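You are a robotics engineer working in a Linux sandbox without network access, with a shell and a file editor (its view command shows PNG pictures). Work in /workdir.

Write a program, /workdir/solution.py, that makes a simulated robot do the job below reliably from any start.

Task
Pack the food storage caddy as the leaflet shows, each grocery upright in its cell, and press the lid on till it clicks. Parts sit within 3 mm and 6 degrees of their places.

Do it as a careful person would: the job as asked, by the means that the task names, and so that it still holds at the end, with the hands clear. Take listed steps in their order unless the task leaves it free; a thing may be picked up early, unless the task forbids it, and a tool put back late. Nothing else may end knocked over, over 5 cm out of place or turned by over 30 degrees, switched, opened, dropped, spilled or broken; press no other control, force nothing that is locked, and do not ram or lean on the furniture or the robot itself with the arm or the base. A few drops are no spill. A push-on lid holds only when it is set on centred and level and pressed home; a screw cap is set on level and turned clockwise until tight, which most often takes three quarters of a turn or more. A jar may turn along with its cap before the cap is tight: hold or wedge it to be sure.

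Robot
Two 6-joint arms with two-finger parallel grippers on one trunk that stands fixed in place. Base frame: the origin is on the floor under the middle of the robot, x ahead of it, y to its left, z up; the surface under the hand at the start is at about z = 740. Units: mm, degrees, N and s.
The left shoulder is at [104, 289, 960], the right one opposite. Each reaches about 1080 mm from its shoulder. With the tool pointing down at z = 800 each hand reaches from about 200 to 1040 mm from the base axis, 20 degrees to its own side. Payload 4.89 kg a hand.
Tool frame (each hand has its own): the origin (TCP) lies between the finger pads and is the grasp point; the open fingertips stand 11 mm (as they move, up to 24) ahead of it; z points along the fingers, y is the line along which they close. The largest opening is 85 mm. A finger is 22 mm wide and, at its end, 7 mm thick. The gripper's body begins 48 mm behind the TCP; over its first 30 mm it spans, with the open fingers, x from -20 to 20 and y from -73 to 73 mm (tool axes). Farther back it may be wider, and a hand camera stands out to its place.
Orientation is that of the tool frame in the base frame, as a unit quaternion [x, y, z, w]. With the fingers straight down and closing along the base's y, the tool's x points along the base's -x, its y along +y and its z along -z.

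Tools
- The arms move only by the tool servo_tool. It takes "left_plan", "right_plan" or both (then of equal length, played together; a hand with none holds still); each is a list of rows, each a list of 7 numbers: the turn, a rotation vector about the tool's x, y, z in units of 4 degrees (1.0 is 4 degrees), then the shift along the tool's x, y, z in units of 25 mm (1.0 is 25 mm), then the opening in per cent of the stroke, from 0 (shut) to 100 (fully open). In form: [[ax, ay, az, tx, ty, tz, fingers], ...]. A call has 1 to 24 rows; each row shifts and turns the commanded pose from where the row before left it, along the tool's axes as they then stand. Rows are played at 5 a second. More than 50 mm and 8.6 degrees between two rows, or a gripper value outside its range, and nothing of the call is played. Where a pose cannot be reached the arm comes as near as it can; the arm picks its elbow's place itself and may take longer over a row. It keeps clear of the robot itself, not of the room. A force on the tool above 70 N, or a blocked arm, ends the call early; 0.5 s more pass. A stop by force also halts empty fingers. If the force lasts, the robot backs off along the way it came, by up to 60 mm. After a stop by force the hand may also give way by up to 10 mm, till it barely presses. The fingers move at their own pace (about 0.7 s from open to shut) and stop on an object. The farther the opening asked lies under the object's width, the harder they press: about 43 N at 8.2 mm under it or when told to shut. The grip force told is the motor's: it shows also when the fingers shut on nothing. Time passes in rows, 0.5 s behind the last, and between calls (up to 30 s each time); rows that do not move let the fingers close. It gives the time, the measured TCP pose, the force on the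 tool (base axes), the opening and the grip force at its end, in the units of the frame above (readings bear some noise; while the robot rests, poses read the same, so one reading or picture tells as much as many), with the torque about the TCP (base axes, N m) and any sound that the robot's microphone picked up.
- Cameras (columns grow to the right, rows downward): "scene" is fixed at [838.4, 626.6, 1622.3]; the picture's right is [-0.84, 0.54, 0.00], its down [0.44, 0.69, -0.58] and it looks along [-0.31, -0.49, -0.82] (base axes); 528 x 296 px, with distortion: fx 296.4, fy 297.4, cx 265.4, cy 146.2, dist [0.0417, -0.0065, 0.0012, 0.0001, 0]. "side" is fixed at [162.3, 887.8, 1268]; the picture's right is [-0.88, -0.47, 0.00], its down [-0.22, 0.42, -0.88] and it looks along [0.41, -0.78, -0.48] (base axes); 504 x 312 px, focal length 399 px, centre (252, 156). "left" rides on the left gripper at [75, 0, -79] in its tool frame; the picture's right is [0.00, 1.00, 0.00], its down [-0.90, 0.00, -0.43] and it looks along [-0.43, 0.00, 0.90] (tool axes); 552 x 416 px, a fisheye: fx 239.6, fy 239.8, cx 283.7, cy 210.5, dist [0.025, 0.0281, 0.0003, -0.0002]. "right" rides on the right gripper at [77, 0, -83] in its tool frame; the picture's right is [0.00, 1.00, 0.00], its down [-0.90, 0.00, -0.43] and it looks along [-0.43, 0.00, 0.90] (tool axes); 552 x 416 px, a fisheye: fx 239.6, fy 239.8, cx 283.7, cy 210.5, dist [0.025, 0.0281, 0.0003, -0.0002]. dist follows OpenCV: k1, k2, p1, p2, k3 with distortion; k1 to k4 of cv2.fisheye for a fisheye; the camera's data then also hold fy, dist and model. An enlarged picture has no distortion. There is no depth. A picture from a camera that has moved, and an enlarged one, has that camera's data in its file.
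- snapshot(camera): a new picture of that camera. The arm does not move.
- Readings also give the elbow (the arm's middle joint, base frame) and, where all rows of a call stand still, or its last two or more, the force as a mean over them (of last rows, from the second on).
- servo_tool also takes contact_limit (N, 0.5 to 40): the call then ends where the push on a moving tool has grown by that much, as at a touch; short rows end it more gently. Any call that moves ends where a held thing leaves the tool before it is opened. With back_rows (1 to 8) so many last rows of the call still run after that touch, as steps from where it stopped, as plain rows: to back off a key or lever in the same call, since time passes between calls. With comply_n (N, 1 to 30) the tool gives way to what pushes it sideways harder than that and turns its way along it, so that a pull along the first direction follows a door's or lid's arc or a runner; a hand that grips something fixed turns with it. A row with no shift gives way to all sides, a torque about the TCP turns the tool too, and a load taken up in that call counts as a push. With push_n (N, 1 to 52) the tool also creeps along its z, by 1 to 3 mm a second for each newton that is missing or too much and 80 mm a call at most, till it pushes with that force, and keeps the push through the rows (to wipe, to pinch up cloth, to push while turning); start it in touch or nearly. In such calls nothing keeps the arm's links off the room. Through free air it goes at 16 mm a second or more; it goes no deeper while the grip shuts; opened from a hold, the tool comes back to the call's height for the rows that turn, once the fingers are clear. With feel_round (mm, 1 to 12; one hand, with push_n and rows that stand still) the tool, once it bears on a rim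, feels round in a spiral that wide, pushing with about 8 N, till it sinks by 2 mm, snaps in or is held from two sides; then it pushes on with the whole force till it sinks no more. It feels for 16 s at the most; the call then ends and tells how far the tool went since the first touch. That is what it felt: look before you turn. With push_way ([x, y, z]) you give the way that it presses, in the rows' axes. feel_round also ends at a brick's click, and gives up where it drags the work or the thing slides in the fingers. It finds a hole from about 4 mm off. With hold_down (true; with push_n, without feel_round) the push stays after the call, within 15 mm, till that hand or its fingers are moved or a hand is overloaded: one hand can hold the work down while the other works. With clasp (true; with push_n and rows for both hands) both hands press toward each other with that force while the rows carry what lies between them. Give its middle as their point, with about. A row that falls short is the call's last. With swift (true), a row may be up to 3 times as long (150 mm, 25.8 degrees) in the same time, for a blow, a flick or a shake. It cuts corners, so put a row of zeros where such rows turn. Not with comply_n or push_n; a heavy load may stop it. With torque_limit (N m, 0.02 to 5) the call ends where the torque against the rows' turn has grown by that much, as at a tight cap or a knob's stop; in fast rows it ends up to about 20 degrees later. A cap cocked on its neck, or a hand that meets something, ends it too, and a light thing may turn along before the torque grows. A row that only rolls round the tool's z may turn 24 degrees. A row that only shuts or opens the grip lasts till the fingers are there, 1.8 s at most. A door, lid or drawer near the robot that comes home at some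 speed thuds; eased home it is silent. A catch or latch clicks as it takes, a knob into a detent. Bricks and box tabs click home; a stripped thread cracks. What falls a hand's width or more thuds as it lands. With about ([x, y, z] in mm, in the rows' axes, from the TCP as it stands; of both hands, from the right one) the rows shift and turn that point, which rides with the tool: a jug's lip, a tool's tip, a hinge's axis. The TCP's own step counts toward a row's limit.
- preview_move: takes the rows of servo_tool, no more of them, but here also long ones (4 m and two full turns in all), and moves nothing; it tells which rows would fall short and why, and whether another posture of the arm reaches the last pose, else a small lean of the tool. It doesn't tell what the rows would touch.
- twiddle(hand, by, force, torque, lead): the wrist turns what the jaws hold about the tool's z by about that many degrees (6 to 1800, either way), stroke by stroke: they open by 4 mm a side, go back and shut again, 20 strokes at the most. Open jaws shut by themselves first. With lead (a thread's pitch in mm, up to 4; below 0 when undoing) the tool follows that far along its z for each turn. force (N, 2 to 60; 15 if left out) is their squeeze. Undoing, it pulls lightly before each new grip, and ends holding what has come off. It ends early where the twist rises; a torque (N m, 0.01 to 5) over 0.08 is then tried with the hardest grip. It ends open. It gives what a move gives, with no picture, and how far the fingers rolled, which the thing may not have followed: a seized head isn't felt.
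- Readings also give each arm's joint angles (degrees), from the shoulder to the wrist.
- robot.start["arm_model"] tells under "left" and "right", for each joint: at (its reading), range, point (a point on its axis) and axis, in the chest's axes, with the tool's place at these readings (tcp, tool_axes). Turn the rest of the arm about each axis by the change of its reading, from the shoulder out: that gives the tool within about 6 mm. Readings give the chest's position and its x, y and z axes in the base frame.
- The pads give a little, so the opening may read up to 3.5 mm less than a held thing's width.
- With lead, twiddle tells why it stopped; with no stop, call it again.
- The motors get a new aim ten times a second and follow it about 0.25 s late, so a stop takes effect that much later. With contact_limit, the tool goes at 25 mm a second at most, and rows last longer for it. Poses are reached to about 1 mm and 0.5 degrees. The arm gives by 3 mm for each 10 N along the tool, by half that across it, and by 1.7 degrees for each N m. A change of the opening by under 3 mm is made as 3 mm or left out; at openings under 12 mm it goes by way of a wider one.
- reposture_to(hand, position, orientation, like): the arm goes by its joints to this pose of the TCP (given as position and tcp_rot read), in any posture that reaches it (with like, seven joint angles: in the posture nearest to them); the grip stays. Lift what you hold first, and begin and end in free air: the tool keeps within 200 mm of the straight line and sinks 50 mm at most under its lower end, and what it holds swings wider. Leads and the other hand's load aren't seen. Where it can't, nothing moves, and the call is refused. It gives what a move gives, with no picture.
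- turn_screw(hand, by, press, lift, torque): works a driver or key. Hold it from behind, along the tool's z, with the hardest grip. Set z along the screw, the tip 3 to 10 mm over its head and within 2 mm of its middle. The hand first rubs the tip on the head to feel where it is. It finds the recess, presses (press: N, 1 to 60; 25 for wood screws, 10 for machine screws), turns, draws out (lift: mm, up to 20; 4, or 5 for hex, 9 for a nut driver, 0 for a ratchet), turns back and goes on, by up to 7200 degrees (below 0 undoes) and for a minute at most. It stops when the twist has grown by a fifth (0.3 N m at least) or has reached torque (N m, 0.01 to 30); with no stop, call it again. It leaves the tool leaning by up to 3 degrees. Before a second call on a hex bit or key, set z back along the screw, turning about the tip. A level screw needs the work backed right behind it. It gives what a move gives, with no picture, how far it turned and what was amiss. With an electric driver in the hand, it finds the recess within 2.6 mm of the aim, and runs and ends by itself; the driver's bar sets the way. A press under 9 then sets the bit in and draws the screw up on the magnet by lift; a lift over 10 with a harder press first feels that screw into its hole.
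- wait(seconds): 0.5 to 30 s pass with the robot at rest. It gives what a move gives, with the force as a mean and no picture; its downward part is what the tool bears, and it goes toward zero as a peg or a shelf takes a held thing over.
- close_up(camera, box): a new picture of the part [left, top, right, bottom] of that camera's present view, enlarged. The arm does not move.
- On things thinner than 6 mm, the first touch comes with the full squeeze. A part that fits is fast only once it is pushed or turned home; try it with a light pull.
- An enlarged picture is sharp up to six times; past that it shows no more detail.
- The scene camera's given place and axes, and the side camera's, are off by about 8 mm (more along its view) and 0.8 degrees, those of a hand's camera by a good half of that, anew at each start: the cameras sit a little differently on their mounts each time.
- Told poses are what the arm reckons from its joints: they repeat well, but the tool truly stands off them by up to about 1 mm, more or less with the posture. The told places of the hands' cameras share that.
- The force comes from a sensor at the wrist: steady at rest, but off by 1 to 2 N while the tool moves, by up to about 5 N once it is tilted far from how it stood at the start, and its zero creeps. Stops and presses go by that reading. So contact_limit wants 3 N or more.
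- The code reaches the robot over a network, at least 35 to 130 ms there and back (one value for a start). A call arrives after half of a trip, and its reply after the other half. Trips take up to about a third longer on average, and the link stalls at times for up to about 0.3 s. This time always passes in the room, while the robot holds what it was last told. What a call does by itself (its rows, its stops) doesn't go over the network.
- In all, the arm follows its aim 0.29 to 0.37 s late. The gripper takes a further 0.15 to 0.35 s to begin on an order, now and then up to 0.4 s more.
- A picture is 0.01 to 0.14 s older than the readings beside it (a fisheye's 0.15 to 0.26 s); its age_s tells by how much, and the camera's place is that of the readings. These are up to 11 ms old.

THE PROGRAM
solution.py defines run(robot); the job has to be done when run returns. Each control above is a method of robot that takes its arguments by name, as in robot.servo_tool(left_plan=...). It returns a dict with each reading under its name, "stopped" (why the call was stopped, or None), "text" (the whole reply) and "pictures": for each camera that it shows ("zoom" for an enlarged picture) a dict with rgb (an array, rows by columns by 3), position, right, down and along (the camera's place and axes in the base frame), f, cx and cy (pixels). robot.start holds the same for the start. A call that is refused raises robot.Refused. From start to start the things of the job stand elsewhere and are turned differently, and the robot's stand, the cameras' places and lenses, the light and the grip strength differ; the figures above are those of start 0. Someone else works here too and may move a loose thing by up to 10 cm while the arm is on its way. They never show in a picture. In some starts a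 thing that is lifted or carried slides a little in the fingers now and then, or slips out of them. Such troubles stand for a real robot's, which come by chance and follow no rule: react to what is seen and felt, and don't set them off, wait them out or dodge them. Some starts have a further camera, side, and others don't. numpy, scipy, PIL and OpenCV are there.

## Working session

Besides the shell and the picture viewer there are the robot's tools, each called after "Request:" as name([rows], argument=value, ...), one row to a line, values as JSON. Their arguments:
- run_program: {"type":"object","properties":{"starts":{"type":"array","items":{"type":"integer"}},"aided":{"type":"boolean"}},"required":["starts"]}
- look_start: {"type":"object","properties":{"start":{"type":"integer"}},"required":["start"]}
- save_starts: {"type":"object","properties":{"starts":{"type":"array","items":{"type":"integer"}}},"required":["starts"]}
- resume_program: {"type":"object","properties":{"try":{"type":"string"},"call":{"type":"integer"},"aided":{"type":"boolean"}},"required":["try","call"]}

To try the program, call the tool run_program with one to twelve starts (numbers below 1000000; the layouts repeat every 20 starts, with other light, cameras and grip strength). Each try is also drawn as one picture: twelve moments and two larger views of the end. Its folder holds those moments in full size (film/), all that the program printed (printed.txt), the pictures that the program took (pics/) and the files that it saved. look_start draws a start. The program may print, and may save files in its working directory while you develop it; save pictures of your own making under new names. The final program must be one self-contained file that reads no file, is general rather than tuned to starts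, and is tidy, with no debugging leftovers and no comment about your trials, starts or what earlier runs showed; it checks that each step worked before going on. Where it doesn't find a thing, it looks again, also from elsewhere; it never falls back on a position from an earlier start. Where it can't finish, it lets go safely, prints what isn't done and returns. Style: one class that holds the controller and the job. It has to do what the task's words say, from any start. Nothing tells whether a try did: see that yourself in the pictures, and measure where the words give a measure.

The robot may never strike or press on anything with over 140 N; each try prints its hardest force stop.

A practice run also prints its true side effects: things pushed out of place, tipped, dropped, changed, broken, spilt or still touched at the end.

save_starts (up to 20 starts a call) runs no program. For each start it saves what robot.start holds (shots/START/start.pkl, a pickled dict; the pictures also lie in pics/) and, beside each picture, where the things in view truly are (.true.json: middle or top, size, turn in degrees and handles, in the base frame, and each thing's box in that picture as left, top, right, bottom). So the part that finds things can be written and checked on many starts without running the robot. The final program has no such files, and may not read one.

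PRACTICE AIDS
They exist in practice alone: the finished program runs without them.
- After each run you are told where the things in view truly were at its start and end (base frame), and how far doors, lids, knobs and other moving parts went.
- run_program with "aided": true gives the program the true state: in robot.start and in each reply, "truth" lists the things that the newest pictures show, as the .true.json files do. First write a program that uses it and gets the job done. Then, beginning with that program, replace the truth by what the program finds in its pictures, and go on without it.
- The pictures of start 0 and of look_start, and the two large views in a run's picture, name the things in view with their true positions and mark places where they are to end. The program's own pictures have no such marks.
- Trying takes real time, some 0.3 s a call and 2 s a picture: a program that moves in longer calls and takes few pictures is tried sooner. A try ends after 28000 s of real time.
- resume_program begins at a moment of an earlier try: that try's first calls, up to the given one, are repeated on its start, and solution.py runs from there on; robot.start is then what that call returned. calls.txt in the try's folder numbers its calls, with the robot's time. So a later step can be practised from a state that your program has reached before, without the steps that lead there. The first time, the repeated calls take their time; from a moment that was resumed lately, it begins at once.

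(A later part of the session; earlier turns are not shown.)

```bash
cd /workdir; sed -n 480,930p dev/main.py
```

```text
        hand = views[0].hand
        sift = cv2.SIFT_create(2000, contrastThreshold=0.015, enable_precise_upscale=True)
        specks = []
        for view in views:
            points, codes = sift.detectAndCompute(cv2.cvtColor(view.rgb, cv2.COLOR_RGB2GRAY), None)
            small = np.array([point.size < 12 for point in points])
            specks.append((self.rays(view, [point.pt for point in points])[small],
                           np.sqrt(codes / codes.sum(1, keepdims=True))[small]))
        pairs = [((specks[i][0][best.queryIdx], specks[j][0][best.trainIdx]), (i, j))
                 for i, j in combinations(range(len(views)), 2)
                 for best, second in cv2.BFMatcher().knnMatch(specks[i][1], specks[j][1], k=2)
                 if best.distance < 0.75 * second.distance]
        rays, which = map(np.array, zip(*pairs))
        told = np.array([view.told for view in views])

        def meeting(change):
            eyes = (told @ self.mount[hand] @ pose(change[:3], change[3:]))[which]
            first, second = np.einsum("nkij,nkj->kni", eyes[..., :3, :3], rays)
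            base = eyes[:, 1, :3, 3] - eyes[:, 0, :3, 3]
            normal, across = np.cross(first, second), np.cross(base, second)
            miss = 400 * (base * normal).sum(1) / np.hypot(norm(np.cross(base, first), axis=1), norm(across, axis=1))
            distance = (across * normal).sum(1) / ((normal ** 2).sum(1) + 1e-12)
            return miss, distance, eyes[:, 0, 2, 3] + first[:, 2] * distance

        change = np.zeros(6)
        miss, distance, height = meeting(change)
        sound = (abs(miss) < 20) & (abs(distance - 425) < 275) & (abs(height - TABLE - 110) < 150)
        rays, which = rays[sound], which[sound]
        for scale in (4, 1, 0.4):
            change = least_squares(lambda trial: meeting(trial)[0], change, loss="cauchy", f_scale=scale).x
        if (abs(meeting(change)[0]) < 1.5).sum() < 100:
            raise RuntimeError(f"the {hand} camera could not be calibrated")
        self.mount[hand] = self.mount[hand] @ pose(change[:3], change[3:])

    # ---------------------------------------------------------------- finding things from afar

    def colours(self, view):
        """Sorts the pixels of a whole picture by their colour against the table's."""
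        if not hasattr(view, "colours"):
            tool = view.told @ inv(self.bracket[view.hand])
            load = [placed(tool @ inv(view.held.grip), view.held.kind.body)] if view.held else []
            view.clear = self.unhidden(view, load)
            logs = np.log(cv2.GaussianBlur(view.rgb.astype(np.float32), (0, 0), 0.6) + 6)
            spots = self.project(view, box(range(300, 900, 10), range(-450, 400, 10), [TABLE]))
            table = self.sample(logs, spots)[0][self.sample(view.clear, spots)[0] > 0.99]
            split = np.array([[1, 0, 0], [-1, -1, 1], [0, 1, 0]])
            usual = np.median(table, 0)
            for _ in range(4):
                off = norm((table - usual) @ split * (1, 1, 0.3), axis=1)
                usual = np.median(table[off <= np.percentile(off, 45)], 0)
            view.table = np.exp(usual) - 6
            red, blue, light = np.moveaxis((logs - usual) @ split, -1, 0)
            green = (red < 0) & (red + blue < -0.2)
            view.colours = {
                "green": green,
                "blue": (blue > 0.35) & (red < 0.3),
                "red": (red > 0.75) & (blue > -0.6),
                "red or green": (red > 0.45) | green,
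                "yellow": (red > 0.15) & (red < 0.7) & (blue < 0),
                "wood": (red > 0.22) & (red < 0.7) & (blue < -0.03) & (blue > -0.5),
                "grey": (red > 0.05) & (red < 0.3) & (blue > 0.06) & (blue < 0.3) & (light > -0.6),
                "cream": ((red > 0.11) & (red < 0.32) & (blue > -0.14) & (blue < 0.2) & (light > -0.4)
                          & ((red - blue > 0.09) | (light > 0.2))),
                "other": np.hypot(red, blue) > 0.085}
        return view.colours

    def share(self, views, colour, points):
        """For each point, the share of the pictures in which it has this colour."""
        found = seen = 0
        for view in views:
            mask = self.colours(view)[colour].astype(np.float32)
            pixels = self.project(view, points)
            weight = self.sample(view.clear, pixels) * 400 ** 2 / ((points - self.eye(view)[:3, 3]) ** 2).sum(-1)
            found, seen = found + weight * self.sample(mask, pixels), seen + weight
        return (found / np.maximum(seen, 0.5)).astype(np.float32)

    def candidates(self, name, views, middle=(630, -20), half=(370, 520)):
        """Poses in an area at which the pictures seem to show such a thing, best first."""
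        kind, cell = KINDS[name], 3.0
        xs, ys = np.meshgrid(*[np.arange(m - h, m + h, cell) for m, h in zip(middle, half)], indexing="ij")
        layers = [self.share(views, colour, np.dstack([xs, ys, np.full(xs.shape, TABLE + height)])) ** 2
                  for colour, height, *_ in kind.marks]

        best, best_yaw = np.full(xs.shape, -1.0), np.zeros(xs.shape)
        for yaw in range(0, max(kind.period, 1), 3):
            score = 0
            for layer, (_, _, half_x, half_y, weight, against) in zip(layers, kind.marks):
                size = int((np.hypot(half_x, half_y or 0) + 24) / cell)
                gap = outside(*np.mgrid[-size:size + 1, -size:size + 1] * cell, yaw, half_x, half_y)
                patch, border = np.clip(0.5 - gap / cell, 0, 1), (gap > 6) & (gap < 16)
                score = score + cv2.filter2D(layer, -1, weight * patch / patch.sum() - against * border / border.sum())
            best_yaw[score > best] = yaw
            best = np.maximum(best, score)
        found = []
        while best.max() > 0.2 and len(found) < 6:
            at = np.unravel_index(best.argmax(), best.shape)
            found.append(pose((xs[at], ys[at], TABLE + kind.base), (0, 0, best_yaw[at])))
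            best[outside(xs - xs[at], ys - ys[at], best_yaw[at], *kind.footprint) < 22] = -1
        return found

    def contrast(self, view, mask, weight, corners, reach):
        """For convex point sets: how much a mask falls across their outlines, and how long these are."""
        flat = np.clip(self.project(view, corners), -20, np.add(mask.shape[::-1], 20)).astype(np.float32)
        angles = np.radians(np.arange(0, 360, 18))
        rim = np.take_along_axis(flat, (flat @ np.array([np.cos(angles), np.sin(angles)])).argmax(1)[..., None], 1)
        sides = np.roll(rim, -1, 1) - rim
        lengths = norm(sides, axis=-1)
        spots = rim[:, :, None] + sides[:, :, None] * np.linspace(0.08, 0.92, 6)[:, None]
        outward = (sides[..., ::-1] * (reach, -reach) / (lengths[..., None] + 1e-6))[:, :, None]
        mask = cv2.GaussianBlur(mask, (0, 0), 0.6 * reach)
        inner, outer, trust = [self.sample(image, (spots + way * outward).reshape(len(rim), -1, 2))
                               for image, way in ((mask, -1), (mask, 1), (weight, 0))]
        fall = ((inner - outer) * trust).reshape(spots.shape[:3]).mean(-1)
        return np.array([(fall * lengths).sum(1), lengths.sum(1)])

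    def locate(self, thing, views, middle, half):
        """The pose in an area, upright or not, at which the pictures best show a thing, and its score."""
        kind, chance, count = thing.kind, self.chance, 8000
        pivot, layers = kind.parts[0][1].mean(0), []
        core = box((-14, 0, 14), (-14, 0, 14), range(15, 75, 8))
        cores = [placed(other.pose, (0, 0, 25) if other.thin else core) for other in self.others(thing)
                 if other.name not in ("caddy", "lid")]
        taken = KDTree(np.vstack([self.foreign.data, *cores]))
        for view, (colour, corners) in product(views, kind.parts):
            alike = [placed(other.pose, points) for other in self.others(thing)
                     for tone, points in other.kind.parts if tone == colour]
            mask = self.colours(view)[colour].astype(np.float32)
            weight = cv2.erode(view.clear * (0.25 + 0.75 * self.unhidden(view, alike)), np.ones((7, 7)))
            layers.append((view, mask, weight, corners - pivot))

        def rated(turns, centres, reach):
            axes = turns.inv().as_matrix()
            foot = centres[:, 2] + ((kind.body - pivot) @ axes)[..., 2].min(1) - TABLE
            centres = centres + np.outer(np.maximum(0, -foot), (0, 0, 1))
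            fall, length = sum(self.contrast(*layer, corners @ axes + centres[:, None], reach)
                               for *layer, corners in layers)
            overlap = np.maximum(0, 1 - taken.query(centres)[0] / (8 if thing.thin else 30))
            return centres, fall / (length + 50) - np.maximum(0, foot) / 1000 - 0.2 * overlap

        grid = box(*[np.linspace(m - h, m + h, 70) for m, h in zip(middle, half)], TABLE + np.arange(2, 175, 9))
        odds = self.share(views, kind.parts[0][0], grid.reshape(-1, 70, 3)).ravel().astype(float) ** 6 + 1e-9
        tilts = chance.choice((0, 90, 90, 180), count) + chance.normal(size=count) * chance.choice((0, 30), count)
        rolls = chance.choice([0] if thing.thin else [0, 90, 180, 270], count)
        turns = Rotation.from_euler("ZXZ", np.c_[chance.uniform(0, 360, count), tilts, rolls], degrees=True)
        seats = np.array([self.caddy.pose @ step.seat @ pose(pivot) for step in self.steps])
        turns = Rotation.concatenate([turns, Rotation.from_matrix(seats[:, :3, :3])])
        centres, scores = rated(turns, np.r_[chance.choice(grid, count, p=odds / odds.sum()), seats[:, :3, 3]], 7)
        for keep, size, reach in np.geomspace((200, 12, 7), (4, 0.7, 1.5), 30):
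            keep, tries = int(keep), int(max(8, 200 / keep))
            parents = np.repeat(np.argsort(-scores)[:keep], tries)
            nudges = chance.normal(0, size, (len(parents), 2, 3)) * chance.integers(2, size=(len(parents), 2, 3))
            nudges[::tries] = nudges[1::tries] = 0
            nudges[1::tries, 1] = 120 * np.eye(3)[chance.integers(3, size=keep)]
            turns = turns[parents] * Rotation.from_rotvec(1.5 * nudges[:, 1], degrees=True)
            centres, scores = rated(turns, centres[parents] + 0.6 * nudges[:, 0], reach)
            best = scores.reshape(keep, tries).argmax(1) + np.arange(keep) * tries
            turns, centres, scores = turns[best], centres[best], scores[best]
        best = scores.argmax()
        return pose(centres[best], turns[best].as_rotvec(degrees=True)) @ pose(-pivot), scores[best]

    def right_way_up(self, thing):
        """The pose of a saltine stack, turned on its head if the name on its faces reads that way."""
        word = lettering("SALTINE", 37, 6)
        ways = sorted((thing.pose, thing.pose @ pose((0, 0, thing.kind.height), (180, 0, 0))), key=lambda at: -at[2, 2])
        middle = ways[0] @ pose((0, 0, thing.kind.height / 2))
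        across, up = np.meshgrid(np.arange(-26, 26, 0.25), np.arange(18, -18, -0.25))
        votes = np.array([0.02, 0])
        for yaw, lean in ((70, 20), (0, 20), (0, -25), (-70, 20)):
            self.stand_at(self.aim_camera(middle[:3, 3], 280, yaw, lean))
            view = self.close_up(placed(thing.pose, thing.kind.body))
            for turn in range(0, 360, 90):
                face = middle @ pose(turn=(0, 0, turn)) @ pose((thing.kind.width / 2, 0, 0))
                sight = placed(inv(face), self.eye(view)[:3, 3])
                if sight[0] > 0.3 * norm(sight):
                    matches = []
                    for slant in np.linspace(-0.2, 0.2, 5):
                        pixels = self.project(view, placed(face, np.dstack([0 * up, across, up + slant * across])))
                        seen = self.sample(view.rgb[..., 1].astype(np.float32), pixels)
                        ink = cv2.GaussianBlur(seen, (0, 0), 10) - seen
                        matches.append([cv2.matchTemplate(ink, way, cv2.TM_CCOEFF_NORMED).max()
                                        for way in (word, cv2.flip(word, -1))])
                    votes += np.max(matches, 0) ** 3
        return ways[votes.argmax()]

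    # ---------------------------------------------------------------- measuring things from near

    def edge_points(self, view, outlines, at, solids):
        """Visible points along outlines: pixel, outward normal, and how each moves with the pose."""
        nudges = [at @ pose(*np.split(nudge, 2)) for nudge in np.eye(6) * 0.1]
        for corners, tint in outlines:
            flat = self.project(view, placed(at, corners))
            order = cv2.convexHull(flat.astype(np.float32), returnPoints=False)[:, 0]
            ring = np.r_[order, order[0]]
            along = np.r_[0, np.cumsum(norm(np.diff(corners[ring], axis=0), axis=1))]
            marks = np.arange(0.5, along[-1], 1.0)
            points = np.transpose([np.interp(marks, along, axis) for axis in corners[ring].T])
            normals = np.diff(flat[ring], axis=0)[np.searchsorted(along, marks) - 1, ::-1] * (1, -1)
            normals /= norm(normals, axis=1, keepdims=True) + 1e-9
            spots = placed(at, points)
            pixels = self.project(view, spots)
            slopes = np.stack([self.project(view, placed(nudged, points)) - pixels for nudged in nudges], -1) * 10
            keep = self.sample(view.clear, pixels)[0] > 0.99
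            sight = spots[:, None] + (self.eye(view)[:3, 3] - spots[:, None]) * np.arange(0.02, 0.7, 0.02)[:, None]
            for where, kind, margin in solids:
                x, y, z = np.moveaxis(placed(inv(where), sight), -1, 0)
                depth = np.maximum(outside(x, y, 0, *kind.footprint), np.maximum(-z, z - kind.body[:, 2].max()))
                keep &= depth.min(1) > margin
            if keep.any():
                yield tint, pixels[keep], normals[keep], slopes[keep]

    def fit(self, view, kind, guess, spread, outlines, solids=()):
        """Lays a thing's outlines on the edges in a picture: its pose, and how much of them is there."""
        view.clear = self.unhidden(view)
        scale = view.focal[0] / placed(inv(self.eye(view)) @ guess, (0, 0, kind.height))[2]
        relative = (view.rgb / self.table_colour[view.hand]).astype(np.float32)
        relative = np.dstack([relative, np.log((relative[..., 0] + 0.1) / (relative[..., 1] + 0.1))])

        def edge_strength(blur):
            down, right = np.gradient(cv2.GaussianBlur(relative, (0, 0), blur) * (-2.5 * blur), axis=(0, 1))

            def strength(tint, pixels, normals):
                fall = self.sample(right, pixels) * normals[..., :1] + self.sample(down, pixels) * normals[..., 1:]
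                return (fall @ tint[0] if tint[0] else norm(fall[..., :3], axis=-1)) / tint[1]
            return strength

        def edges(at):
            return self.edge_points(view, outlines, at, [(at, kind, -1.2), *solids])

        trials = np.random.default_rng(0).uniform(-1, 1, (5000, 6)) * spread
        trials[:2000] *= np.linspace(0, 1, 2000)[:, None]
        scores, strength = np.zeros(len(trials)), edge_strength(0.9 * scale)
        for tint, pixels, normals, slopes in edges(guess):
            moved = pixels[::2] + np.einsum("nij,tj->tni", slopes[::2], trials, optimize=True)
            scores += np.clip(strength(tint, moved, normals[::2]), 0, 1).sum(1)
        change = trials[scores.argmax()]

        support, strength = 0.0, edge_strength(max(1.2, 0.25 * scale))
        for window in (2.0, 1.4, 1.0, 0.7, 0.5, 0.5):
            offsets = np.linspace(-2.5, 2.5, 51) * window
            rows, misses, strengths = [], [], []
            for tint, pixels, normals, slopes in edges(guess @ pose(change[:3], change[3:])):
                fall = strength(tint, pixels[:, None] + normals[:, None] * offsets[:, None] * scale, normals[:, None])
                peaks = np.zeros_like(fall)
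                peaks[:, 1:-1] = fall[:, 1:-1] * (fall[:, 1:-1] >= np.maximum(fall[:, :-2], fall[:, 2:]))
                best = (np.clip(peaks, 0, 1.5) * np.exp(-0.5 * (offsets / window) ** 2)).argmax(1)
                rows.append(np.einsum("ni,nij->nj", normals, slopes) / scale)
                misses.append(offsets[best])
                strengths.append(np.clip(peaks[np.arange(len(best)), best], 0, 1))
            if sum(map(len, rows)) < 30:
                return guess, 0.0
            rows, misses, strengths = map(np.concatenate, (rows, misses, strengths))
            weights = strengths ** 2 / (1 + (misses / window) ** 2) ** 2
            prior = (1.5 / spread) ** 2
            change = change + np.linalg.solve(rows.T * weights @ rows + np.diag(prior),
                                              rows.T @ (weights * misses) - prior * change)
            support = np.mean((strengths > 0.4) & (abs(misses) < 0.7))
        return guess @ pose(change[:3], change[3:]), support

    def measure(self, thing, *spreads):
        """Takes a thing's pose from a close picture; tells whether it is there.

        A later, wider spread is believed only if it fits better than the one before.
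        """
        view = self.close_up(placed(thing.pose, self.surroundings(thing.kind)))
        solids = [(self.pose_in_hand(view) if other is self.held else other.pose, other.kind,
                   -1.2 if other.state == "packed" else 2)
                  for other in self.others(thing) if other.name not in ("caddy", "lid")
                  and not (thing is self.caddy and other.thin and other is not self.held)]
        outlines = thing.kind.outlines
        if thing is self.caddy and self.held and self.held.name == "lid":
            outlines = outlines + [(placed(inv(thing.pose) @ other.pose, corners), tint) for other in self.things
                                   if other.name in ("jar", "saltine stack") for corners, tint in other.kind.outlines]
        best, needed = None, 0.55
        for spread in spreads:
            guess = thing.pose if spread is OFFERED else levelled(thing.pose)
            found, support = self.fit(view, thing.kind, guess, spread, outlines, solids)
            if support > needed:
                best, needed = found, support + 0.04
            if needed > 1:
                break
        if best is not None:
            self.update(thing, best)
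        return best is not None

    def update(self, thing, at):
        if thing is self.caddy:
            for other in self.things[1:]:
                if other is not self.held and self.in_caddy(other.pose[:3, 3]):
                    other.pose = at @ inv(thing.pose) @ other.pose
        thing.pose = at

    def in_caddy(self, points):
        x, y, _ = placed(inv(self.caddy.pose), points).T
        return outside(x, y, 0, *self.caddy.kind.footprint) < -1.5

    @staticmethod
    def surroundings(kind):
        points = np.vstack([corners for corners, _ in kind.outlines + (kind.carried or [])])
        return points + np.sign(points) * (6, 6, 0)

    def pose_in_hand(self, view):
        return view.told @ inv(self.bracket[view.hand]) @ inv(self.held.grip)

    def measure_held(self):
        """Sees how the carried thing now sits in the fingers; tells whether it could."""
        thing = self.held
        if thing.thin and thing.grip[0, 3] < -20:  # behind the fingers, where only the other hand sees it
            return True
        view = self.close_up(placed(self.tool(self.hand) @ inv(thing.grip), self.surroundings(thing.kind)))
        guess = self.pose_in_hand(view)
        for spread in {"short partition": [EDGE_ON], "long partition": [HELD]}.get(thing.name, [HELD, ASKEW]):
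            found, support = self.fit(view, thing.kind, guess, spread, thing.kind.carried or thing.kind.outlines)
            if support > 0.65:
                thing.grip = inv(found) @ guess @ thing.grip
                return True
        return False

    def show_held(self):
        """Has the other hand see how a partition sits in the fingers: its own hand sees only its edge."""
        holder, thing = self.hand, self.held
        self.travel(self.handier(holder, pose(MEETING), thing.grip) @ thing.grip, rest=2)
        found = guess = self.tool(holder) @ inv(thing.grip)
        self.hand, self.held = OTHER[holder], None
        try:
            self.stand_at(self.aim_camera(placed(guess, (0, 0, 25)), 300, 90 * SIDE[holder], 45))
            view = self.close_up(placed(guess, thing.kind.body * (1.2, 1, 1.4)))
        finally:
            self.use(holder)
            self.held = thing
        faces = [(corners, thing.kind.outlines[0][1]) for _, corners in thing.kind.parts]
        for _ in range(3):
            found, support = self.fit(view, thing.kind, found, FACE_ON, faces)
        if support < 0.55:
            self.set_down()
            raise self.mislaid(thing, "did not sit well in the fingers")
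        slide = inv(found) @ guess
        thing.grip = pose(slide[:3, 3] * (1, 0, 1), turn_of(slide) * (0, 1, 0)) @ thing.grip

    # ---------------------------------------------------------------- keeping track

    def others(self, thing):
        return [other for other in self.things if other is not thing and other.state != "lost"]

    def packed(self):
        return [thing for thing in self.things if thing.state == "packed"]

    def steps_left(self):
        return [step for step in self.steps if all(thing.step is not step for thing in self.packed())]

    @staticmethod
    def mislaid(thing, why):
        """Marks a thing as one to be looked for, and gives the setback to raise."""
        thing.state = "lost"
        return RuntimeError(f"the {thing.name} {why}")

    def with_label_in_front(self, at, views):
        """The caddy's pose, turned about if its label is on the other wall."""
        label = box(range(-30, 31, 5), [-68], (26, 30, 34))
        return max((at, at @ pose(turn=(0, 0, 180))),
                   key=lambda way: self.share(views, "yellow", placed(way, label)).mean())

    def take_stock(self):
        """Calibrates both cameras and finds the caddy and all that goes into it."""
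        self.use("right")
        self.views = []
        for hand in SIDE:
            views = self.survey(hand)
            self.calibrate(views)
            for view in views:
                self.colours(view)
            self.table_colour[hand] = np.median([view.table for view in views], 0)
            self.views += views
        names = ["caddy"] + [name for name, _, _ in LEAFLET]
        for name in dict.fromkeys(names):
            found = self.candidates(name, self.views)[:names.count(name)]
            found += [pose((630, 0, TABLE))] * (names.count(name) - len(found))
            self.things += [SimpleNamespace(name=name, kind=KINDS[name], pose=at, thin="partition" in name,
                                            state="standing", step=None, origin=None, tried=[]) for at in found]
        self.caddy, partitions = self.things[0], [thing.pose for thing in self.things if thing.thin]
        middle = np.mean(partitions, 0)[:2, 3]
        self.rack = SimpleNamespace(kind=RACK, pose=pose((*middle, TABLE), (0, 0, yaw_of(partitions[0]))))
        self.map_foreign_things()
        if not self.recognise_caddy(self.views):
            self.search_caddy()

    def map_foreign_things(self):
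        """Notes all else that stands on the table: the columns through which no picture shows the table."""
        grid = box(range(300, 1000, 10), range(-660, 660, 10), TABLE + np.arange(10, 250, 10)).reshape(-1, 24, 3)
        grid = grid[np.all([outside(*placed(inv(known.pose), grid[:, 0]).T[:2], 0, *known.kind.footprint) > 20
                            for known in self.things + [self.rack]], 0)]
        self.foreign = KDTree(grid[np.minimum.accumulate(self.share(self.views, "other", grid), 1) > 0.85])

    def recognise_caddy(self, views, *area):
        """Takes a close look at each place where the pictures seem to show the caddy."""
        last = self.caddy.pose
        for guess in self.candidates("caddy", views, *area)[:3]:
            self.update(self.caddy, self.with_label_in_front(guess, views))
            self.use_for(guess[:2, 3])
            self.stand_at(downward((*guess[:2, 3], self.level() + 20)))
            if self.measure(self.caddy, STANDING):
                return True
        self.update(self.caddy, last)
        return False

    def search_caddy(self):
        """Looks for the caddy round the place where it was, then farther off; gives the setback to raise."""
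        print("Looking for the caddy.")
        spot = self.caddy.pose[:2, 3]
        for shift in ((0, 0), (0, 200), (0, -200)):
            if self.recognise_caddy(self.look_round(spot + shift, STEEP), spot + shift, (260, 260)):
                return RuntimeError("the caddy was not where it had been")
        raise LookupError("the caddy cannot be found")

    def search(self, thing):
        """Looks for a thing round its last place and, failing that, all over the table, till two looks agree."""
        print(f"Looking for the {thing.name}.")
        origin, thing.origin, middle = thing.origin, None, (0, 0, thing.kind.height / 2)
        if thing.thin and origin is not None and tilt_of(origin) < 1 and apart(thing.pose, origin) < 20:
            thing.pose, thing.state = origin, "standing"
            return
        spot = placed(thing.pose, middle) + (0, 0, 1000)
        for _ in range(7):
            self.use_for(spot[:2])
            at, score = self.locate(thing, self.look_round(spot[:2], ASLANT), spot[:2], (220, 220))
            if score < 0.11:
                at, _ = self.locate(thing, self.survey("left") + self.survey("right"), (600, 0), (400, 560))
            elif norm(placed(at, middle) - spot) < 10:
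                break
            spot = placed(at, middle)
        else:
            raise LookupError(f"the {thing.name} cannot be found")
        thing.pose = at
        if thing.name == "saltine stack":
            thing.pose = self.right_way_up(thing)
        stands = thing.pose[2, 2] > 0.995 and thing.pose[2, 3] < TABLE + 5 and not self.in_caddy(thing.pose[:3, 3])
        thing.state = "standing" if stands and not thing.thin else "fallen"

    # ---------------------------------------------------------------- planning

    @staticmethod
    def grip_of(kind, lean):
        """The tool's pose in the frame of a thing that it holds."""
        return downward((0, 0, kind.height - kind.depth), 0, lean) @ pose((0, 0, -fingertip(kind.width)))

    def effort(self, hand, tool):
        """How near a tool pose is to the arm's limits."""
        wrist = self.wrist(hand, tool)
        if wrist.spare < 8 or abs(wrist.roll) > 163:
            return np.inf
        from_other_arm = norm(placed(tool, (0, 0, -242))[:2] - (100, -350 * SIDE[hand]))
        return max(0, 40 - wrist.spare) / 16 + max(0, abs(wrist.roll) - 130) / 30 + max(0, 350 - from_other_arm) / 25
```

```bash
cd /workdir; sed -n 930,1370p dev/main.py
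```

```text
        return max(0, 40 - wrist.spare) / 16 + max(0, abs(wrist.roll) - 130) / 30 + max(0, 350 - from_other_arm) / 25

    def strain(self, hand, at, grip):
        """How awkward it is for a hand to hold a thing upright at this pose and to lift it there."""
        tool = raised(at, TABLE + CARRY - at[2, 3]) @ grip
        return self.effort(hand, tool) + (yaw_of(tool) / 100) ** 2 if abs(yaw_of(tool)) <= 110 else np.inf

    def crowding(self, thing, at):
        """How near the open fingers would come to the things round this one."""
        reach = thing.kind.gape / 2 + 12
        x, y, _ = placed(at, box((-11, 0, 11), (-reach, reach), [0])).T
        room = min(outside(x - other.pose[0, 3], y - other.pose[1, 3], yaw_of(other.pose), *other.kind.footprint).min()
                   for other in self.others(thing))
        return max(0, 20 - room) / 5

    def tightness(self, things, points):
        """How near points come to these things."""
        gaps = []
        for thing in things:
            x, y, z = placed(inv(thing.pose), points).T
            aside = outside(x, y, 0, *thing.kind.footprint)
            gap = np.max([aside, z - thing.kind.body[:, 2].max(), -z], 0)
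            gaps.append(np.maximum(gap, np.minimum(-3 - aside, z - FLOOR)) if thing is self.caddy else gap)
            if thing.kind.crest:
                gaps.append(np.max([outside(x, y, 0, *thing.kind.crest), z - thing.kind.height, -z], 0))
        return max(0, 10 - np.min(gaps)) ** 2 / 12

    def hindrance(self, thing, points):
        """How near points come to anything but this thing."""
        gap = self.foreign.query(points, distance_upper_bound=20)[0].min()
        return self.tightness(self.others(thing) + [self.rack], points) + max(0, 20 - gap) / 3

    def plan(self, thing, target):
        """The easiest way for one hand to take a thing to a pose, or to that pose turned about."""
        takes = [upright(thing.pose, yaw_of(thing.pose) + turn) for turn in range(0, 360, thing.kind.period or 15)]
        room = [self.crowding(thing, at) for at in takes]
        best = SimpleNamespace(cost=np.inf)
        for hand, lean in product(SIDE, (0, 8, 15, -8, -15)):
            grip = self.grip_of(thing.kind, lean)
            costs = np.add([self.strain(hand, at, grip) for at in takes], room)
            cost = costs.min() + self.strain(hand, self.handier(hand, target, grip), grip)
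            cost += abs(lean) / 5 + 0.3 * (hand != self.hand)
            if cost < best.cost:
                best = SimpleNamespace(cost=cost, hand=hand, grip=grip, take=takes[costs.argmin()])
        return best

    def handier(self, hand, at, grip):
        """This pose or the same turned about, whichever is easier on the arm."""
        return min((at, at @ pose(turn=(0, 0, 180))), key=lambda way: self.strain(hand, way, grip))

    def holds(self, thing):
        """All ways to close the fingers on a thing as it lies.

        Each is the thing's pose once it is gripped, the tool's pose, the width between the fingers and a cost.
        """
        kind = thing.kind
        for turn in range(0, 360, kind.period or 15):
            at = thing.pose @ pose(turn=(0, 0, turn))
            if thing.thin:
                yield from self.pinches(kind, at)
                continue
            for lean, shallow in product((0, 15, -15), (0, 1)):
                yield at, at @ raised(self.grip_of(kind, lean), 10 * shallow), kind.width, 1.5 * shallow
            for lean, roll in product((75, 90, 105, 135) if thing.name != "lid" else (), (0, 180)):
                tips = at @ downward((0, 0, 20), 0, -lean) @ pose((0, 0, 12), (0, 0, roll))
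                yield at, tips @ pose((0, 0, -fingertip(kind.width))), kind.width, 0

    def pinches(self, kind, at):
        """The holds on a partition: on its faces along its top, which may right it a little, or across its tab."""
        beside = np.arange(kind.footprint[0] - 20, 30, -12)
        for along, lean, skew in product([0, *beside, *-beside], (0, 15, -15), (0, 10, -10, 20, -20, 33, -33)):
            spot, pivot = pose((along, 0, -20 * bool(along))), pose((0, 0, kind.height - kind.depth / 2))
            righted = at @ spot @ pivot @ pose(turn=(skew, 0, 0)) @ inv(spot @ pivot)
            cost = abs(along) / 50 + (along < 0) + abs(skew) / 8
            yield righted, righted @ spot @ self.grip_of(kind, lean), kind.width, cost
        for lean, roll in product((60, 75, 90, 105), (0, 180)):
            tips = at @ pose((0, 0, 54), (lean, 0, 0)) @ downward((0, 11, 0), 90 + roll)
            tips = downward(tips[:3, 3], yaw_of(tips)) if tips[2, 2] < -0.985 else tips
            yield at, tips @ pose((0, 0, -fingertip(TAB))), TAB, 0

    def plan_retrieval(self, thing, target):
        """The safest way to take a thing that does not stand as it should."""
        best = SimpleNamespace(cost=np.inf)
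        for (at, tool, width, cost), hand, margin in product(self.holds(thing), SIDE, (20, 10)):
            if tool[2, 2] > -0.6 or (width != thing.kind.width and margin > 10):
                continue
            grip, bearer = inv(at) @ tool, hand
            cost += self.effort(hand, tool) + self.effort(hand, raised(tool, CARRY)) + tilt_of(tool) / 12 - margin / 20
            cost += 6 * sum(norm(earlier[:3, 3] - tool[:3, 3]) < 14 and abs(earlier[:3, 1] @ tool[:3, 1]) > 0.97
                            for earlier in thing.tried)
            if cost >= best.cost:
                continue
            swept = placed(tool, np.vstack([gripper(width + margin) - (0, 0, back) for back in (0, 12, 25, 45, 70)]))
            cost += self.hindrance(thing, swept) + 1.5 * max(0, TABLE + 4 - swept[:, 2].min())
            if not self.from_above(grip):
                cost, bearer = cost + 2 + self.plan_meeting(hand, thing, grip).cost, OTHER[hand]
            top_grip = self.grip_of(thing.kind, 0)
            cost += min(4, self.strain(bearer, self.handier(bearer, target, top_grip), top_grip))
            if cost < best.cost:
                best = SimpleNamespace(cost=cost, hand=hand, at=at, tool=tool, swept=swept,
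                                       width=width, gape=width + margin)
        return best

    @staticmethod
    def from_above(grip):
        return grip[2, 2] < -0.8

    def plan_meeting(self, giver, thing, grip):
        """How to hold a thing out so that the other hand can take it by its top; both hands slant inward."""
        sum_way, cross_way = grip[:3, 2] + (0, 0, -1), grip[:3, 2] - (0, 0, -1)
        axes, _ = Rotation.align_vectors([(0, 0, -1), (0, -SIDE[giver], 0)], [sum_way, cross_way])
        offered = pose(turn=axes.as_rotvec(degrees=True)) @ pose((0, 0, -thing.kind.height / 2))
        best = SimpleNamespace(cost=np.inf)
        for turn in (0, 180):
            taking = pose(turn=(0, 0, turn)) @ self.receiving_grip(thing)
            gap = KDTree(placed(grip, gripper(50))).query(placed(taking, gripper(thing.kind.gape)))[0].min()
            for yaw in (0, 25, -25):
                at = pose(MEETING, (0, 0, yaw)) @ offered
                cost = (self.effort(giver, at @ grip) + self.effort(OTHER[giver], at @ taking)
                        + abs(yaw) / 50 + turn / 360 + max(0, 30 - gap) / 4)
                if cost < best.cost:
                    best = SimpleNamespace(cost=cost, giving=at @ grip, turn=turn)
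        return best

    def receiving_grip(self, thing):
        """The grip with which a hand takes a thing from the other one: a partition is taken beside its tab."""
        return pose(np.multiply((48, 0, -22), thing.thin)) @ self.grip_of(thing.kind, 0)

    def halfway_place(self, thing):
        """A free spot on the table where one hand can leave a thing for the other."""
        spots = box(range(380, 760, 20), range(-200, 201, 20), [TABLE])
        around = circles(thing.kind.footprint[0] + 35, 20)[::4]
        clutter = self.share(self.views, "other", spots[:, None] + np.r_[around, around * (0.4, 0.4, 1)]).max(1)

        def cost(spot, mess):
            at = pose(spot)
            return (20 * mess + 10 * max(self.crowding(thing, upright(at, yaw)) for yaw in (0, 45, 90, 135))
                    + sum(self.strain(hand, at, self.grip_of(thing.kind, 0)) for hand in SIDE)
                    + apart(at, self.caddy.pose) / 200)

        return pose(spots[np.argmin(list(map(cost, spots, clutter)))])

    # ---------------------------------------------------------------- handling

    def pick(self, thing, plan):
        """Picks up a standing thing after two close looks; one that proves to lean is left for retrieving."""
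        kind = thing.kind
        self.use(plan.hand)
        floor = TABLE + kind.base
        thing.pose = raised(plan.take, floor - plan.take[2, 3])

        def grasp(height=0):
            yaw = yaw_of(thing.pose if kind.period else plan.take)
            x, y, _ = placed(thing.pose, (0, 0, kind.height - kind.depth))
            return pose((x, y, floor + height), (0, 0, yaw)) @ plan.grip

        for height in (CARRY - 30, kind.depth + 12):
            self.travel(grasp(height) @ pose((-40 * thing.thin, 0, 0)), opening=STROKE, rest=2)
            if not self.measure(thing, LEANING if thing.thin else STANDING):
                raise self.mislaid(thing, "is not where it was")
        if tilt_of(thing.pose) > 5:
            thing.state = "fallen"
            raise RuntimeError(f"the {thing.name} leans")
        self.go(grasp(kind.depth + 12), opening=kind.gape, rest=4)
        if self.move(grasp(), step=5, contact_limit=6, rest=1):
            raise self.mislaid(thing, "was in the fingers' way")
        self.clasp(thing, kind.width, kind.gape)
        thing.grip, thing.origin, self.held = plan.grip, grasp() @ inv(plan.grip), thing
        self.go(grasp(20), step=10)
        self.go(grasp(CARRY), step=30)

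    def clasp(self, thing, width, gape):
        """Shuts the fingers on a thing where the hand stands."""
        self.move(self.aim[self.hand], opening=max(0, width - 9), rest=3)
        span = self.reading[self.hand + "_gripper_width"]
        if not -min(4, width / 2) < span - width < 4:
            self.move(self.aim[self.hand], opening=gape, rest=3)
            self.move(self.aim[self.hand] @ pose((0, 0, -40)), step=15)
            raise self.mislaid(thing, "was not caught by the fingers")
        thing.free, self.heard = max(width + 10, thing.kind.free), ""

    def make_room(self, plan):
        """Sets a packed grocery aside that is in the way of this hold and easier to take; tells whether it did."""
        for other in self.packed():
            if not other.thin and self.tightness([other], plan.swept) > 5:
                removal = self.plan_retrieval(other, other.pose)
                if removal.cost < min(plan.cost - 3, HOPELESS):
                    self.retrieve(other, removal)
                    self.set_down()
                    return True
        return False

    def draw_clear(self, thing):
        """Draws a fallen partition into the open under the closed fingertips, if it has room to move."""
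        face = placed(thing.pose, box(np.linspace(-1, 1, 21) * thing.kind.footprint[0], [0], (0, 50))) + (0, 0, 10)
        hold = downward((*placed(thing.pose, (0, 0, 65))[:2], TABLE + 40), np.angle(complex(*thing.pose[:2, 0]), 1) + 90)
        room = placed(hold, np.r_[gripper(TAB + 30), box((-30, 30), (-30, 0, 30), [20])])
        ways = [way for way in np.vstack([circles(length, 0)[::2] for length in (15, 30, 55, 80)])
                if (self.in_caddy(face + way) == self.in_caddy(face.mean(0))).all()]
        if not ways:
            return
        shift = min(ways, key=lambda way: self.hindrance(thing, room + way) + abs(norm(way) - 55) / 40
                    + self.hindrance(thing, np.r_[face + way, face + way / 2]))
        tips = [downward(placed(thing.pose, (along, 0, 44)) + (0, 0, fingertip(0)), yaw)
                for along, yaw in product((-40, 40), range(-90, 91, 15))]
        hand, tool = min(product(SIDE, tips), key=lambda pair: sum(
            self.effort(pair[0], at) + self.hindrance(thing, placed(at, gripper(0)) + (0, 0, 10))
            for at in (pair[1], pose(shift / 2) @ pair[1], pose(shift) @ pair[1])))
        self.use(hand)
        thing.state, thing.tried = "lost", []
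        self.travel(raised(tool, 70), opening=0, rest=2)
        if not self.move(raised(tool, 12), step=4, contact_limit=5):
            self.move(raised(tool, -6), step=1.2, contact_limit=4)
        self.move(pose(shift) @ self.aim[hand], step=4, push_n=6)
        self.move(raised(self.tool(hand), 70), step=15)
        raise RuntimeError(f"the {thing.name} had to be drawn clear")

    def retrieve(self, thing, plan):
        """Picks up a thing that has fallen, leans, lies on something or stands in the caddy."""
        self.use(plan.hand)
        thing.state = "lost"
        thing.tried.append(plan.tool)
        self.opening[self.hand] = plan.gape
        self.travel(plan.tool @ pose((0, 0, -70)), contact_limit=8, rest=2)
        beyond = 5 * (plan.width != thing.kind.width)
        if not self.move(plan.tool @ pose((0, 0, -6)), step=4, contact_limit=5):
            self.move(plan.tool @ pose((0, 0, beyond)), step=1.2, contact_limit=4)
        if (inv(self.tool(self.hand)) @ plan.tool)[2, 3] > 7:
            self.move(plan.tool @ pose((0, 0, -60)), step=15)
            raise self.mislaid(thing, "could not be got at")
        tool = self.aim[self.hand]
        self.clasp(thing, plan.width, plan.gape)
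        thing.grip, thing.state, self.held = inv(plan.at) @ tool, "standing", thing
        thing.origin = None if self.from_above(thing.grip) else plan.at
        self.go(tool @ pose((0, 0, -18)), step=6)
        self.go(raised(self.aim[self.hand], CARRY), step=20)

    def hand_over(self, thing):
        """Passes a thing that is held by its side to the other hand, which takes it by its top."""
        giver, kind = self.hand, thing.kind
        plan, top_grip = self.plan_meeting(giver, thing, thing.grip), self.receiving_grip(thing)
        self.travel(plan.giving, rest=2)
        thing.pose = self.let_go().pose @ pose(turn=(0, 0, plan.turn))
        self.hand = OTHER[giver]
        try:
            for back in (100, 45):
                self.travel(thing.pose @ top_grip @ pose((0, 0, -back)), opening=70, rest=2)
            self.measure(thing, OFFERED)
            tool = thing.pose @ top_grip
            self.go(tool @ pose((0, 0, -35)), opening=kind.gape + 4, rest=3)
            self.go(tool, step=5, contact_limit=6, rest=1)
            self.clasp(thing, kind.width, kind.gape)
        except RuntimeError:
            self.move(self.aim[self.hand] @ pose((0, 0, -60)))
            self.use(giver)
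            self.held = thing
            self.set_down()
            raise self.mislaid(thing, "could not be passed to the other hand")
        self.hand = giver
        self.go(self.aim[giver], opening=self.reading[giver + "_gripper_width"] + 14, rest=3)
        self.go(self.aim[giver] @ pose((0, 0, -70)), step=15)
        self.use(OTHER[giver])
        thing.grip, thing.origin, self.held = top_grip, None, thing

    def fetch(self, name, target):
        """Picks up the handiest thing of this name that is not yet packed; one that went astray comes first."""
        loose = [thing for thing in self.things if thing.name == name and thing.state != "packed"]
        loose = [thing for thing in loose if thing.state != "standing"][:1] or loose
        thing = loose[0]
        if thing.state == "lost":
            self.search(thing)
        while thing.state == "fallen":
            plan = self.plan_retrieval(thing, target)
            if plan.cost < np.inf and self.make_room(plan):
                continue
            doubt = plan.cost + 3 * len(thing.tried)
            if thing.thin and tilt_of(thing.pose) > 25 and doubt > (21 if thing.tried else HOPELESS):
                self.draw_clear(thing)
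            if plan.cost > HOPELESS:
                raise self.mislaid(thing, "cannot be taken safely as it seems to lie")
            return self.retrieve(thing, plan)
        plan, thing = min(((self.plan(thing, target), thing) for thing in loose), key=lambda pair: pair[0].cost)
        if plan.cost == np.inf:
            plan = self.plan(thing, self.halfway_place(thing))
        if plan.cost == np.inf:
            raise self.mislaid(thing, "stands out of reach")
        return self.pick(thing, plan)

    def lower(self, at):
        """Lets the held thing straight down till it touches; tells how far above this pose that is."""
        tool = raised(self.aim[self.hand], (at @ self.held.grip - self.aim[self.hand])[2, 3])
        if not self.move(raised(tool, 3), step=4, contact_limit=5):
            self.move(raised(tool, -6), step=1.2, contact_limit=4)
        return self.tool(self.hand)[2, 3] - tool[2, 3]

    def let_go(self):
        thing, self.held = self.held, None
        thing.pose = self.tool(self.hand) @ inv(thing.grip)
        return thing

    def release(self):
        thing = self.let_go()
        self.go(self.aim[self.hand], opening=thing.free, rest=3)
        self.go(raised(self.aim[self.hand], thing.kind.depth + 25), step=15)

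    def set_down(self):
        """Puts the held thing back where it came from or, if it has no such place, on a free spot."""
        thing, at = self.held, self.held.origin
        if at is None:
            at = self.handier(self.hand, self.halfway_place(thing), thing.grip)
        self.travel(raised(at, 35) @ thing.grip)
        self.lower(at)
        self.release()
        if thing.thin:
            thing.state = "lost"

    def put(self, seat):
        """Brings the held thing down on a pose given in the caddy's frame."""
        thing = self.held
        target = self.handier(self.hand, self.caddy.pose @ seat, thing.grip)
        if self.strain(self.hand, target, thing.grip) > 100:
            thing.origin = None
            self.set_down()
            raise RuntimeError(f"the {thing.name} is left for the other hand")
        seat = inv(self.caddy.pose) @ target

        def place(height):
            at = levelled(self.caddy.pose) @ seat
            return raised(at, TABLE + height - at[2, 3])

        for height in (CARRY, 82 if thing.thin else 100):
            self.travel(place(height) @ thing.grip, rest=2)
            if not self.measure_held():
                if not thing.thin:
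                    self.set_down()
                    thing.state = "lost"
                raise RuntimeError(f"the {thing.name} does not sit well in the fingers")
            if not self.measure(self.caddy, STEADY, STANDING):
                raise self.search_caddy()
        self.go(place(height) @ thing.grip)
        near = 66 if thing.thin or thing.name == "lid" else 24
        self.go(place(near) @ thing.grip, step=4.5, contact_limit=5)
        self.settle(place(near) @ thing.grip)
        if self.lower(place(seat[2, 3])) > 18:
            raise RuntimeError(f"the {thing.name} does not go down")

    def press_lid(self):
        """Presses the lid straight down till it clicks."""
        for force in (40, 52):
            way = (-self.tool(self.hand)[2, :3]).tolist()
            self.move(self.aim[self.hand], rest=20, push_n=force, push_way=way)
            self.aim[self.hand] = self.tool(self.hand)
            if "snap" in self.heard or "click" in self.heard:
                return
        raise RuntimeError("the lid did not click")

    def inspect(self, thing):
        """Looks whether a packed thing sits in its place; if it does not, its step is to be done again."""
        step = thing.step
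        for shift in ((-30, 0, -45), (-50, 0, -95)) if thing.thin else ((0, 0, 0), (-20, 0, -50)):
            tool = self.handier(self.hand, self.caddy.pose @ step.seat, thing.grip) @ thing.grip
            self.travel(raised(tool, thing.kind.depth + 25) @ pose(shift), roughly=True, opening=STROKE, rest=4)
            steady = self.measure(self.caddy, STEADY, STANDING)
            thing.pose = self.caddy.pose @ step.seat
            if self.measure(thing, STEADY, SEATED):
                break
        else:
            raise self.mislaid(thing, "is not seen in its place") if steady else self.search_caddy()
        error = inv(self.caddy.pose @ step.seat) @ thing.pose
        askew = abs(wrapped(yaw_of(error), thing.kind.period)) if thing.kind.period else 0
        if norm(error[:2, 3]) > step.tolerance or abs(error[2, 3]) > 4 or askew > 4:
            thing.state = "fallen"
            step.tolerance += 0.2
            raise RuntimeError(f"the {thing.name} does not sit in its place")
        step.tolerance = max(step.tolerance, 2.6)

    def review(self):
        """Looks again at all that is packed and could still be set right."""
        packed = self.packed()
        for thing in reversed(packed):
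            if not thing.thin or thing.name == packed[-1].name:
                at = self.handier(self.hand, self.caddy.pose @ thing.step.seat, thing.grip)
                if self.strain(self.hand, at, thing.grip) == np.inf:
                    self.use(OTHER[self.hand])
                self.inspect(thing)

    def attempt(self, step):
        """Makes one attempt at a step of the leaflet, going on from where the last one ended."""
        self.rise()
        step.stuck = step.stuck + 1 if self.held else 0
        if self.held and (step.stuck >= 3 or self.held.name != step.name):
            self.set_down()
            self.review()
        elif step.name == "lid" and not self.held and self.things[-1].state == "standing":
            self.review()
        if not self.held:
            self.fetch(step.name, self.caddy.pose @ step.seat)
        thing = self.held
        if not self.from_above(thing.grip):
            self.hand_over(thing)
        elif thing.thin and step.attempts > 1:
            self.show_held()
        self.put(step.seat)
        if step.name == "lid":
            self.press_lid()
        self.release()
        thing.state, thing.step = "packed", step
        if step.name != "lid":
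            self.inspect(thing)

    def pack(self, step):
        if step.attempts == ATTEMPTS:
            raise RuntimeError(f"the {step.name} could not be put in its place")
        step.attempts += 1
        try:
            self.attempt(step)
        except self.setbacks as setback:
            print(f"Setback: {setback}.")

    def withdraw(self):
        """Sets down what is still held and takes the hand clear."""
        for _ in range(3):
            with suppress(*self.setbacks):
                if self.held:
                    self.set_down()
                return self.park()
        print(f"The {self.hand} hand could not be taken clear.")

    def do_job(self):
        try:
            self.take_stock()
            while self.steps_left():
                self.pack(self.steps_left()[0])
            print("The caddy is packed and its lid has clicked.")
        except (LookupError, *self.setbacks) as trouble:
            print(f"Stopped: {trouble}. Not done: {', '.join(step.name for step in self.steps_left())}.")
        self.withdraw()


def run(robot):
    CaddyPacker(robot).do_job()
```

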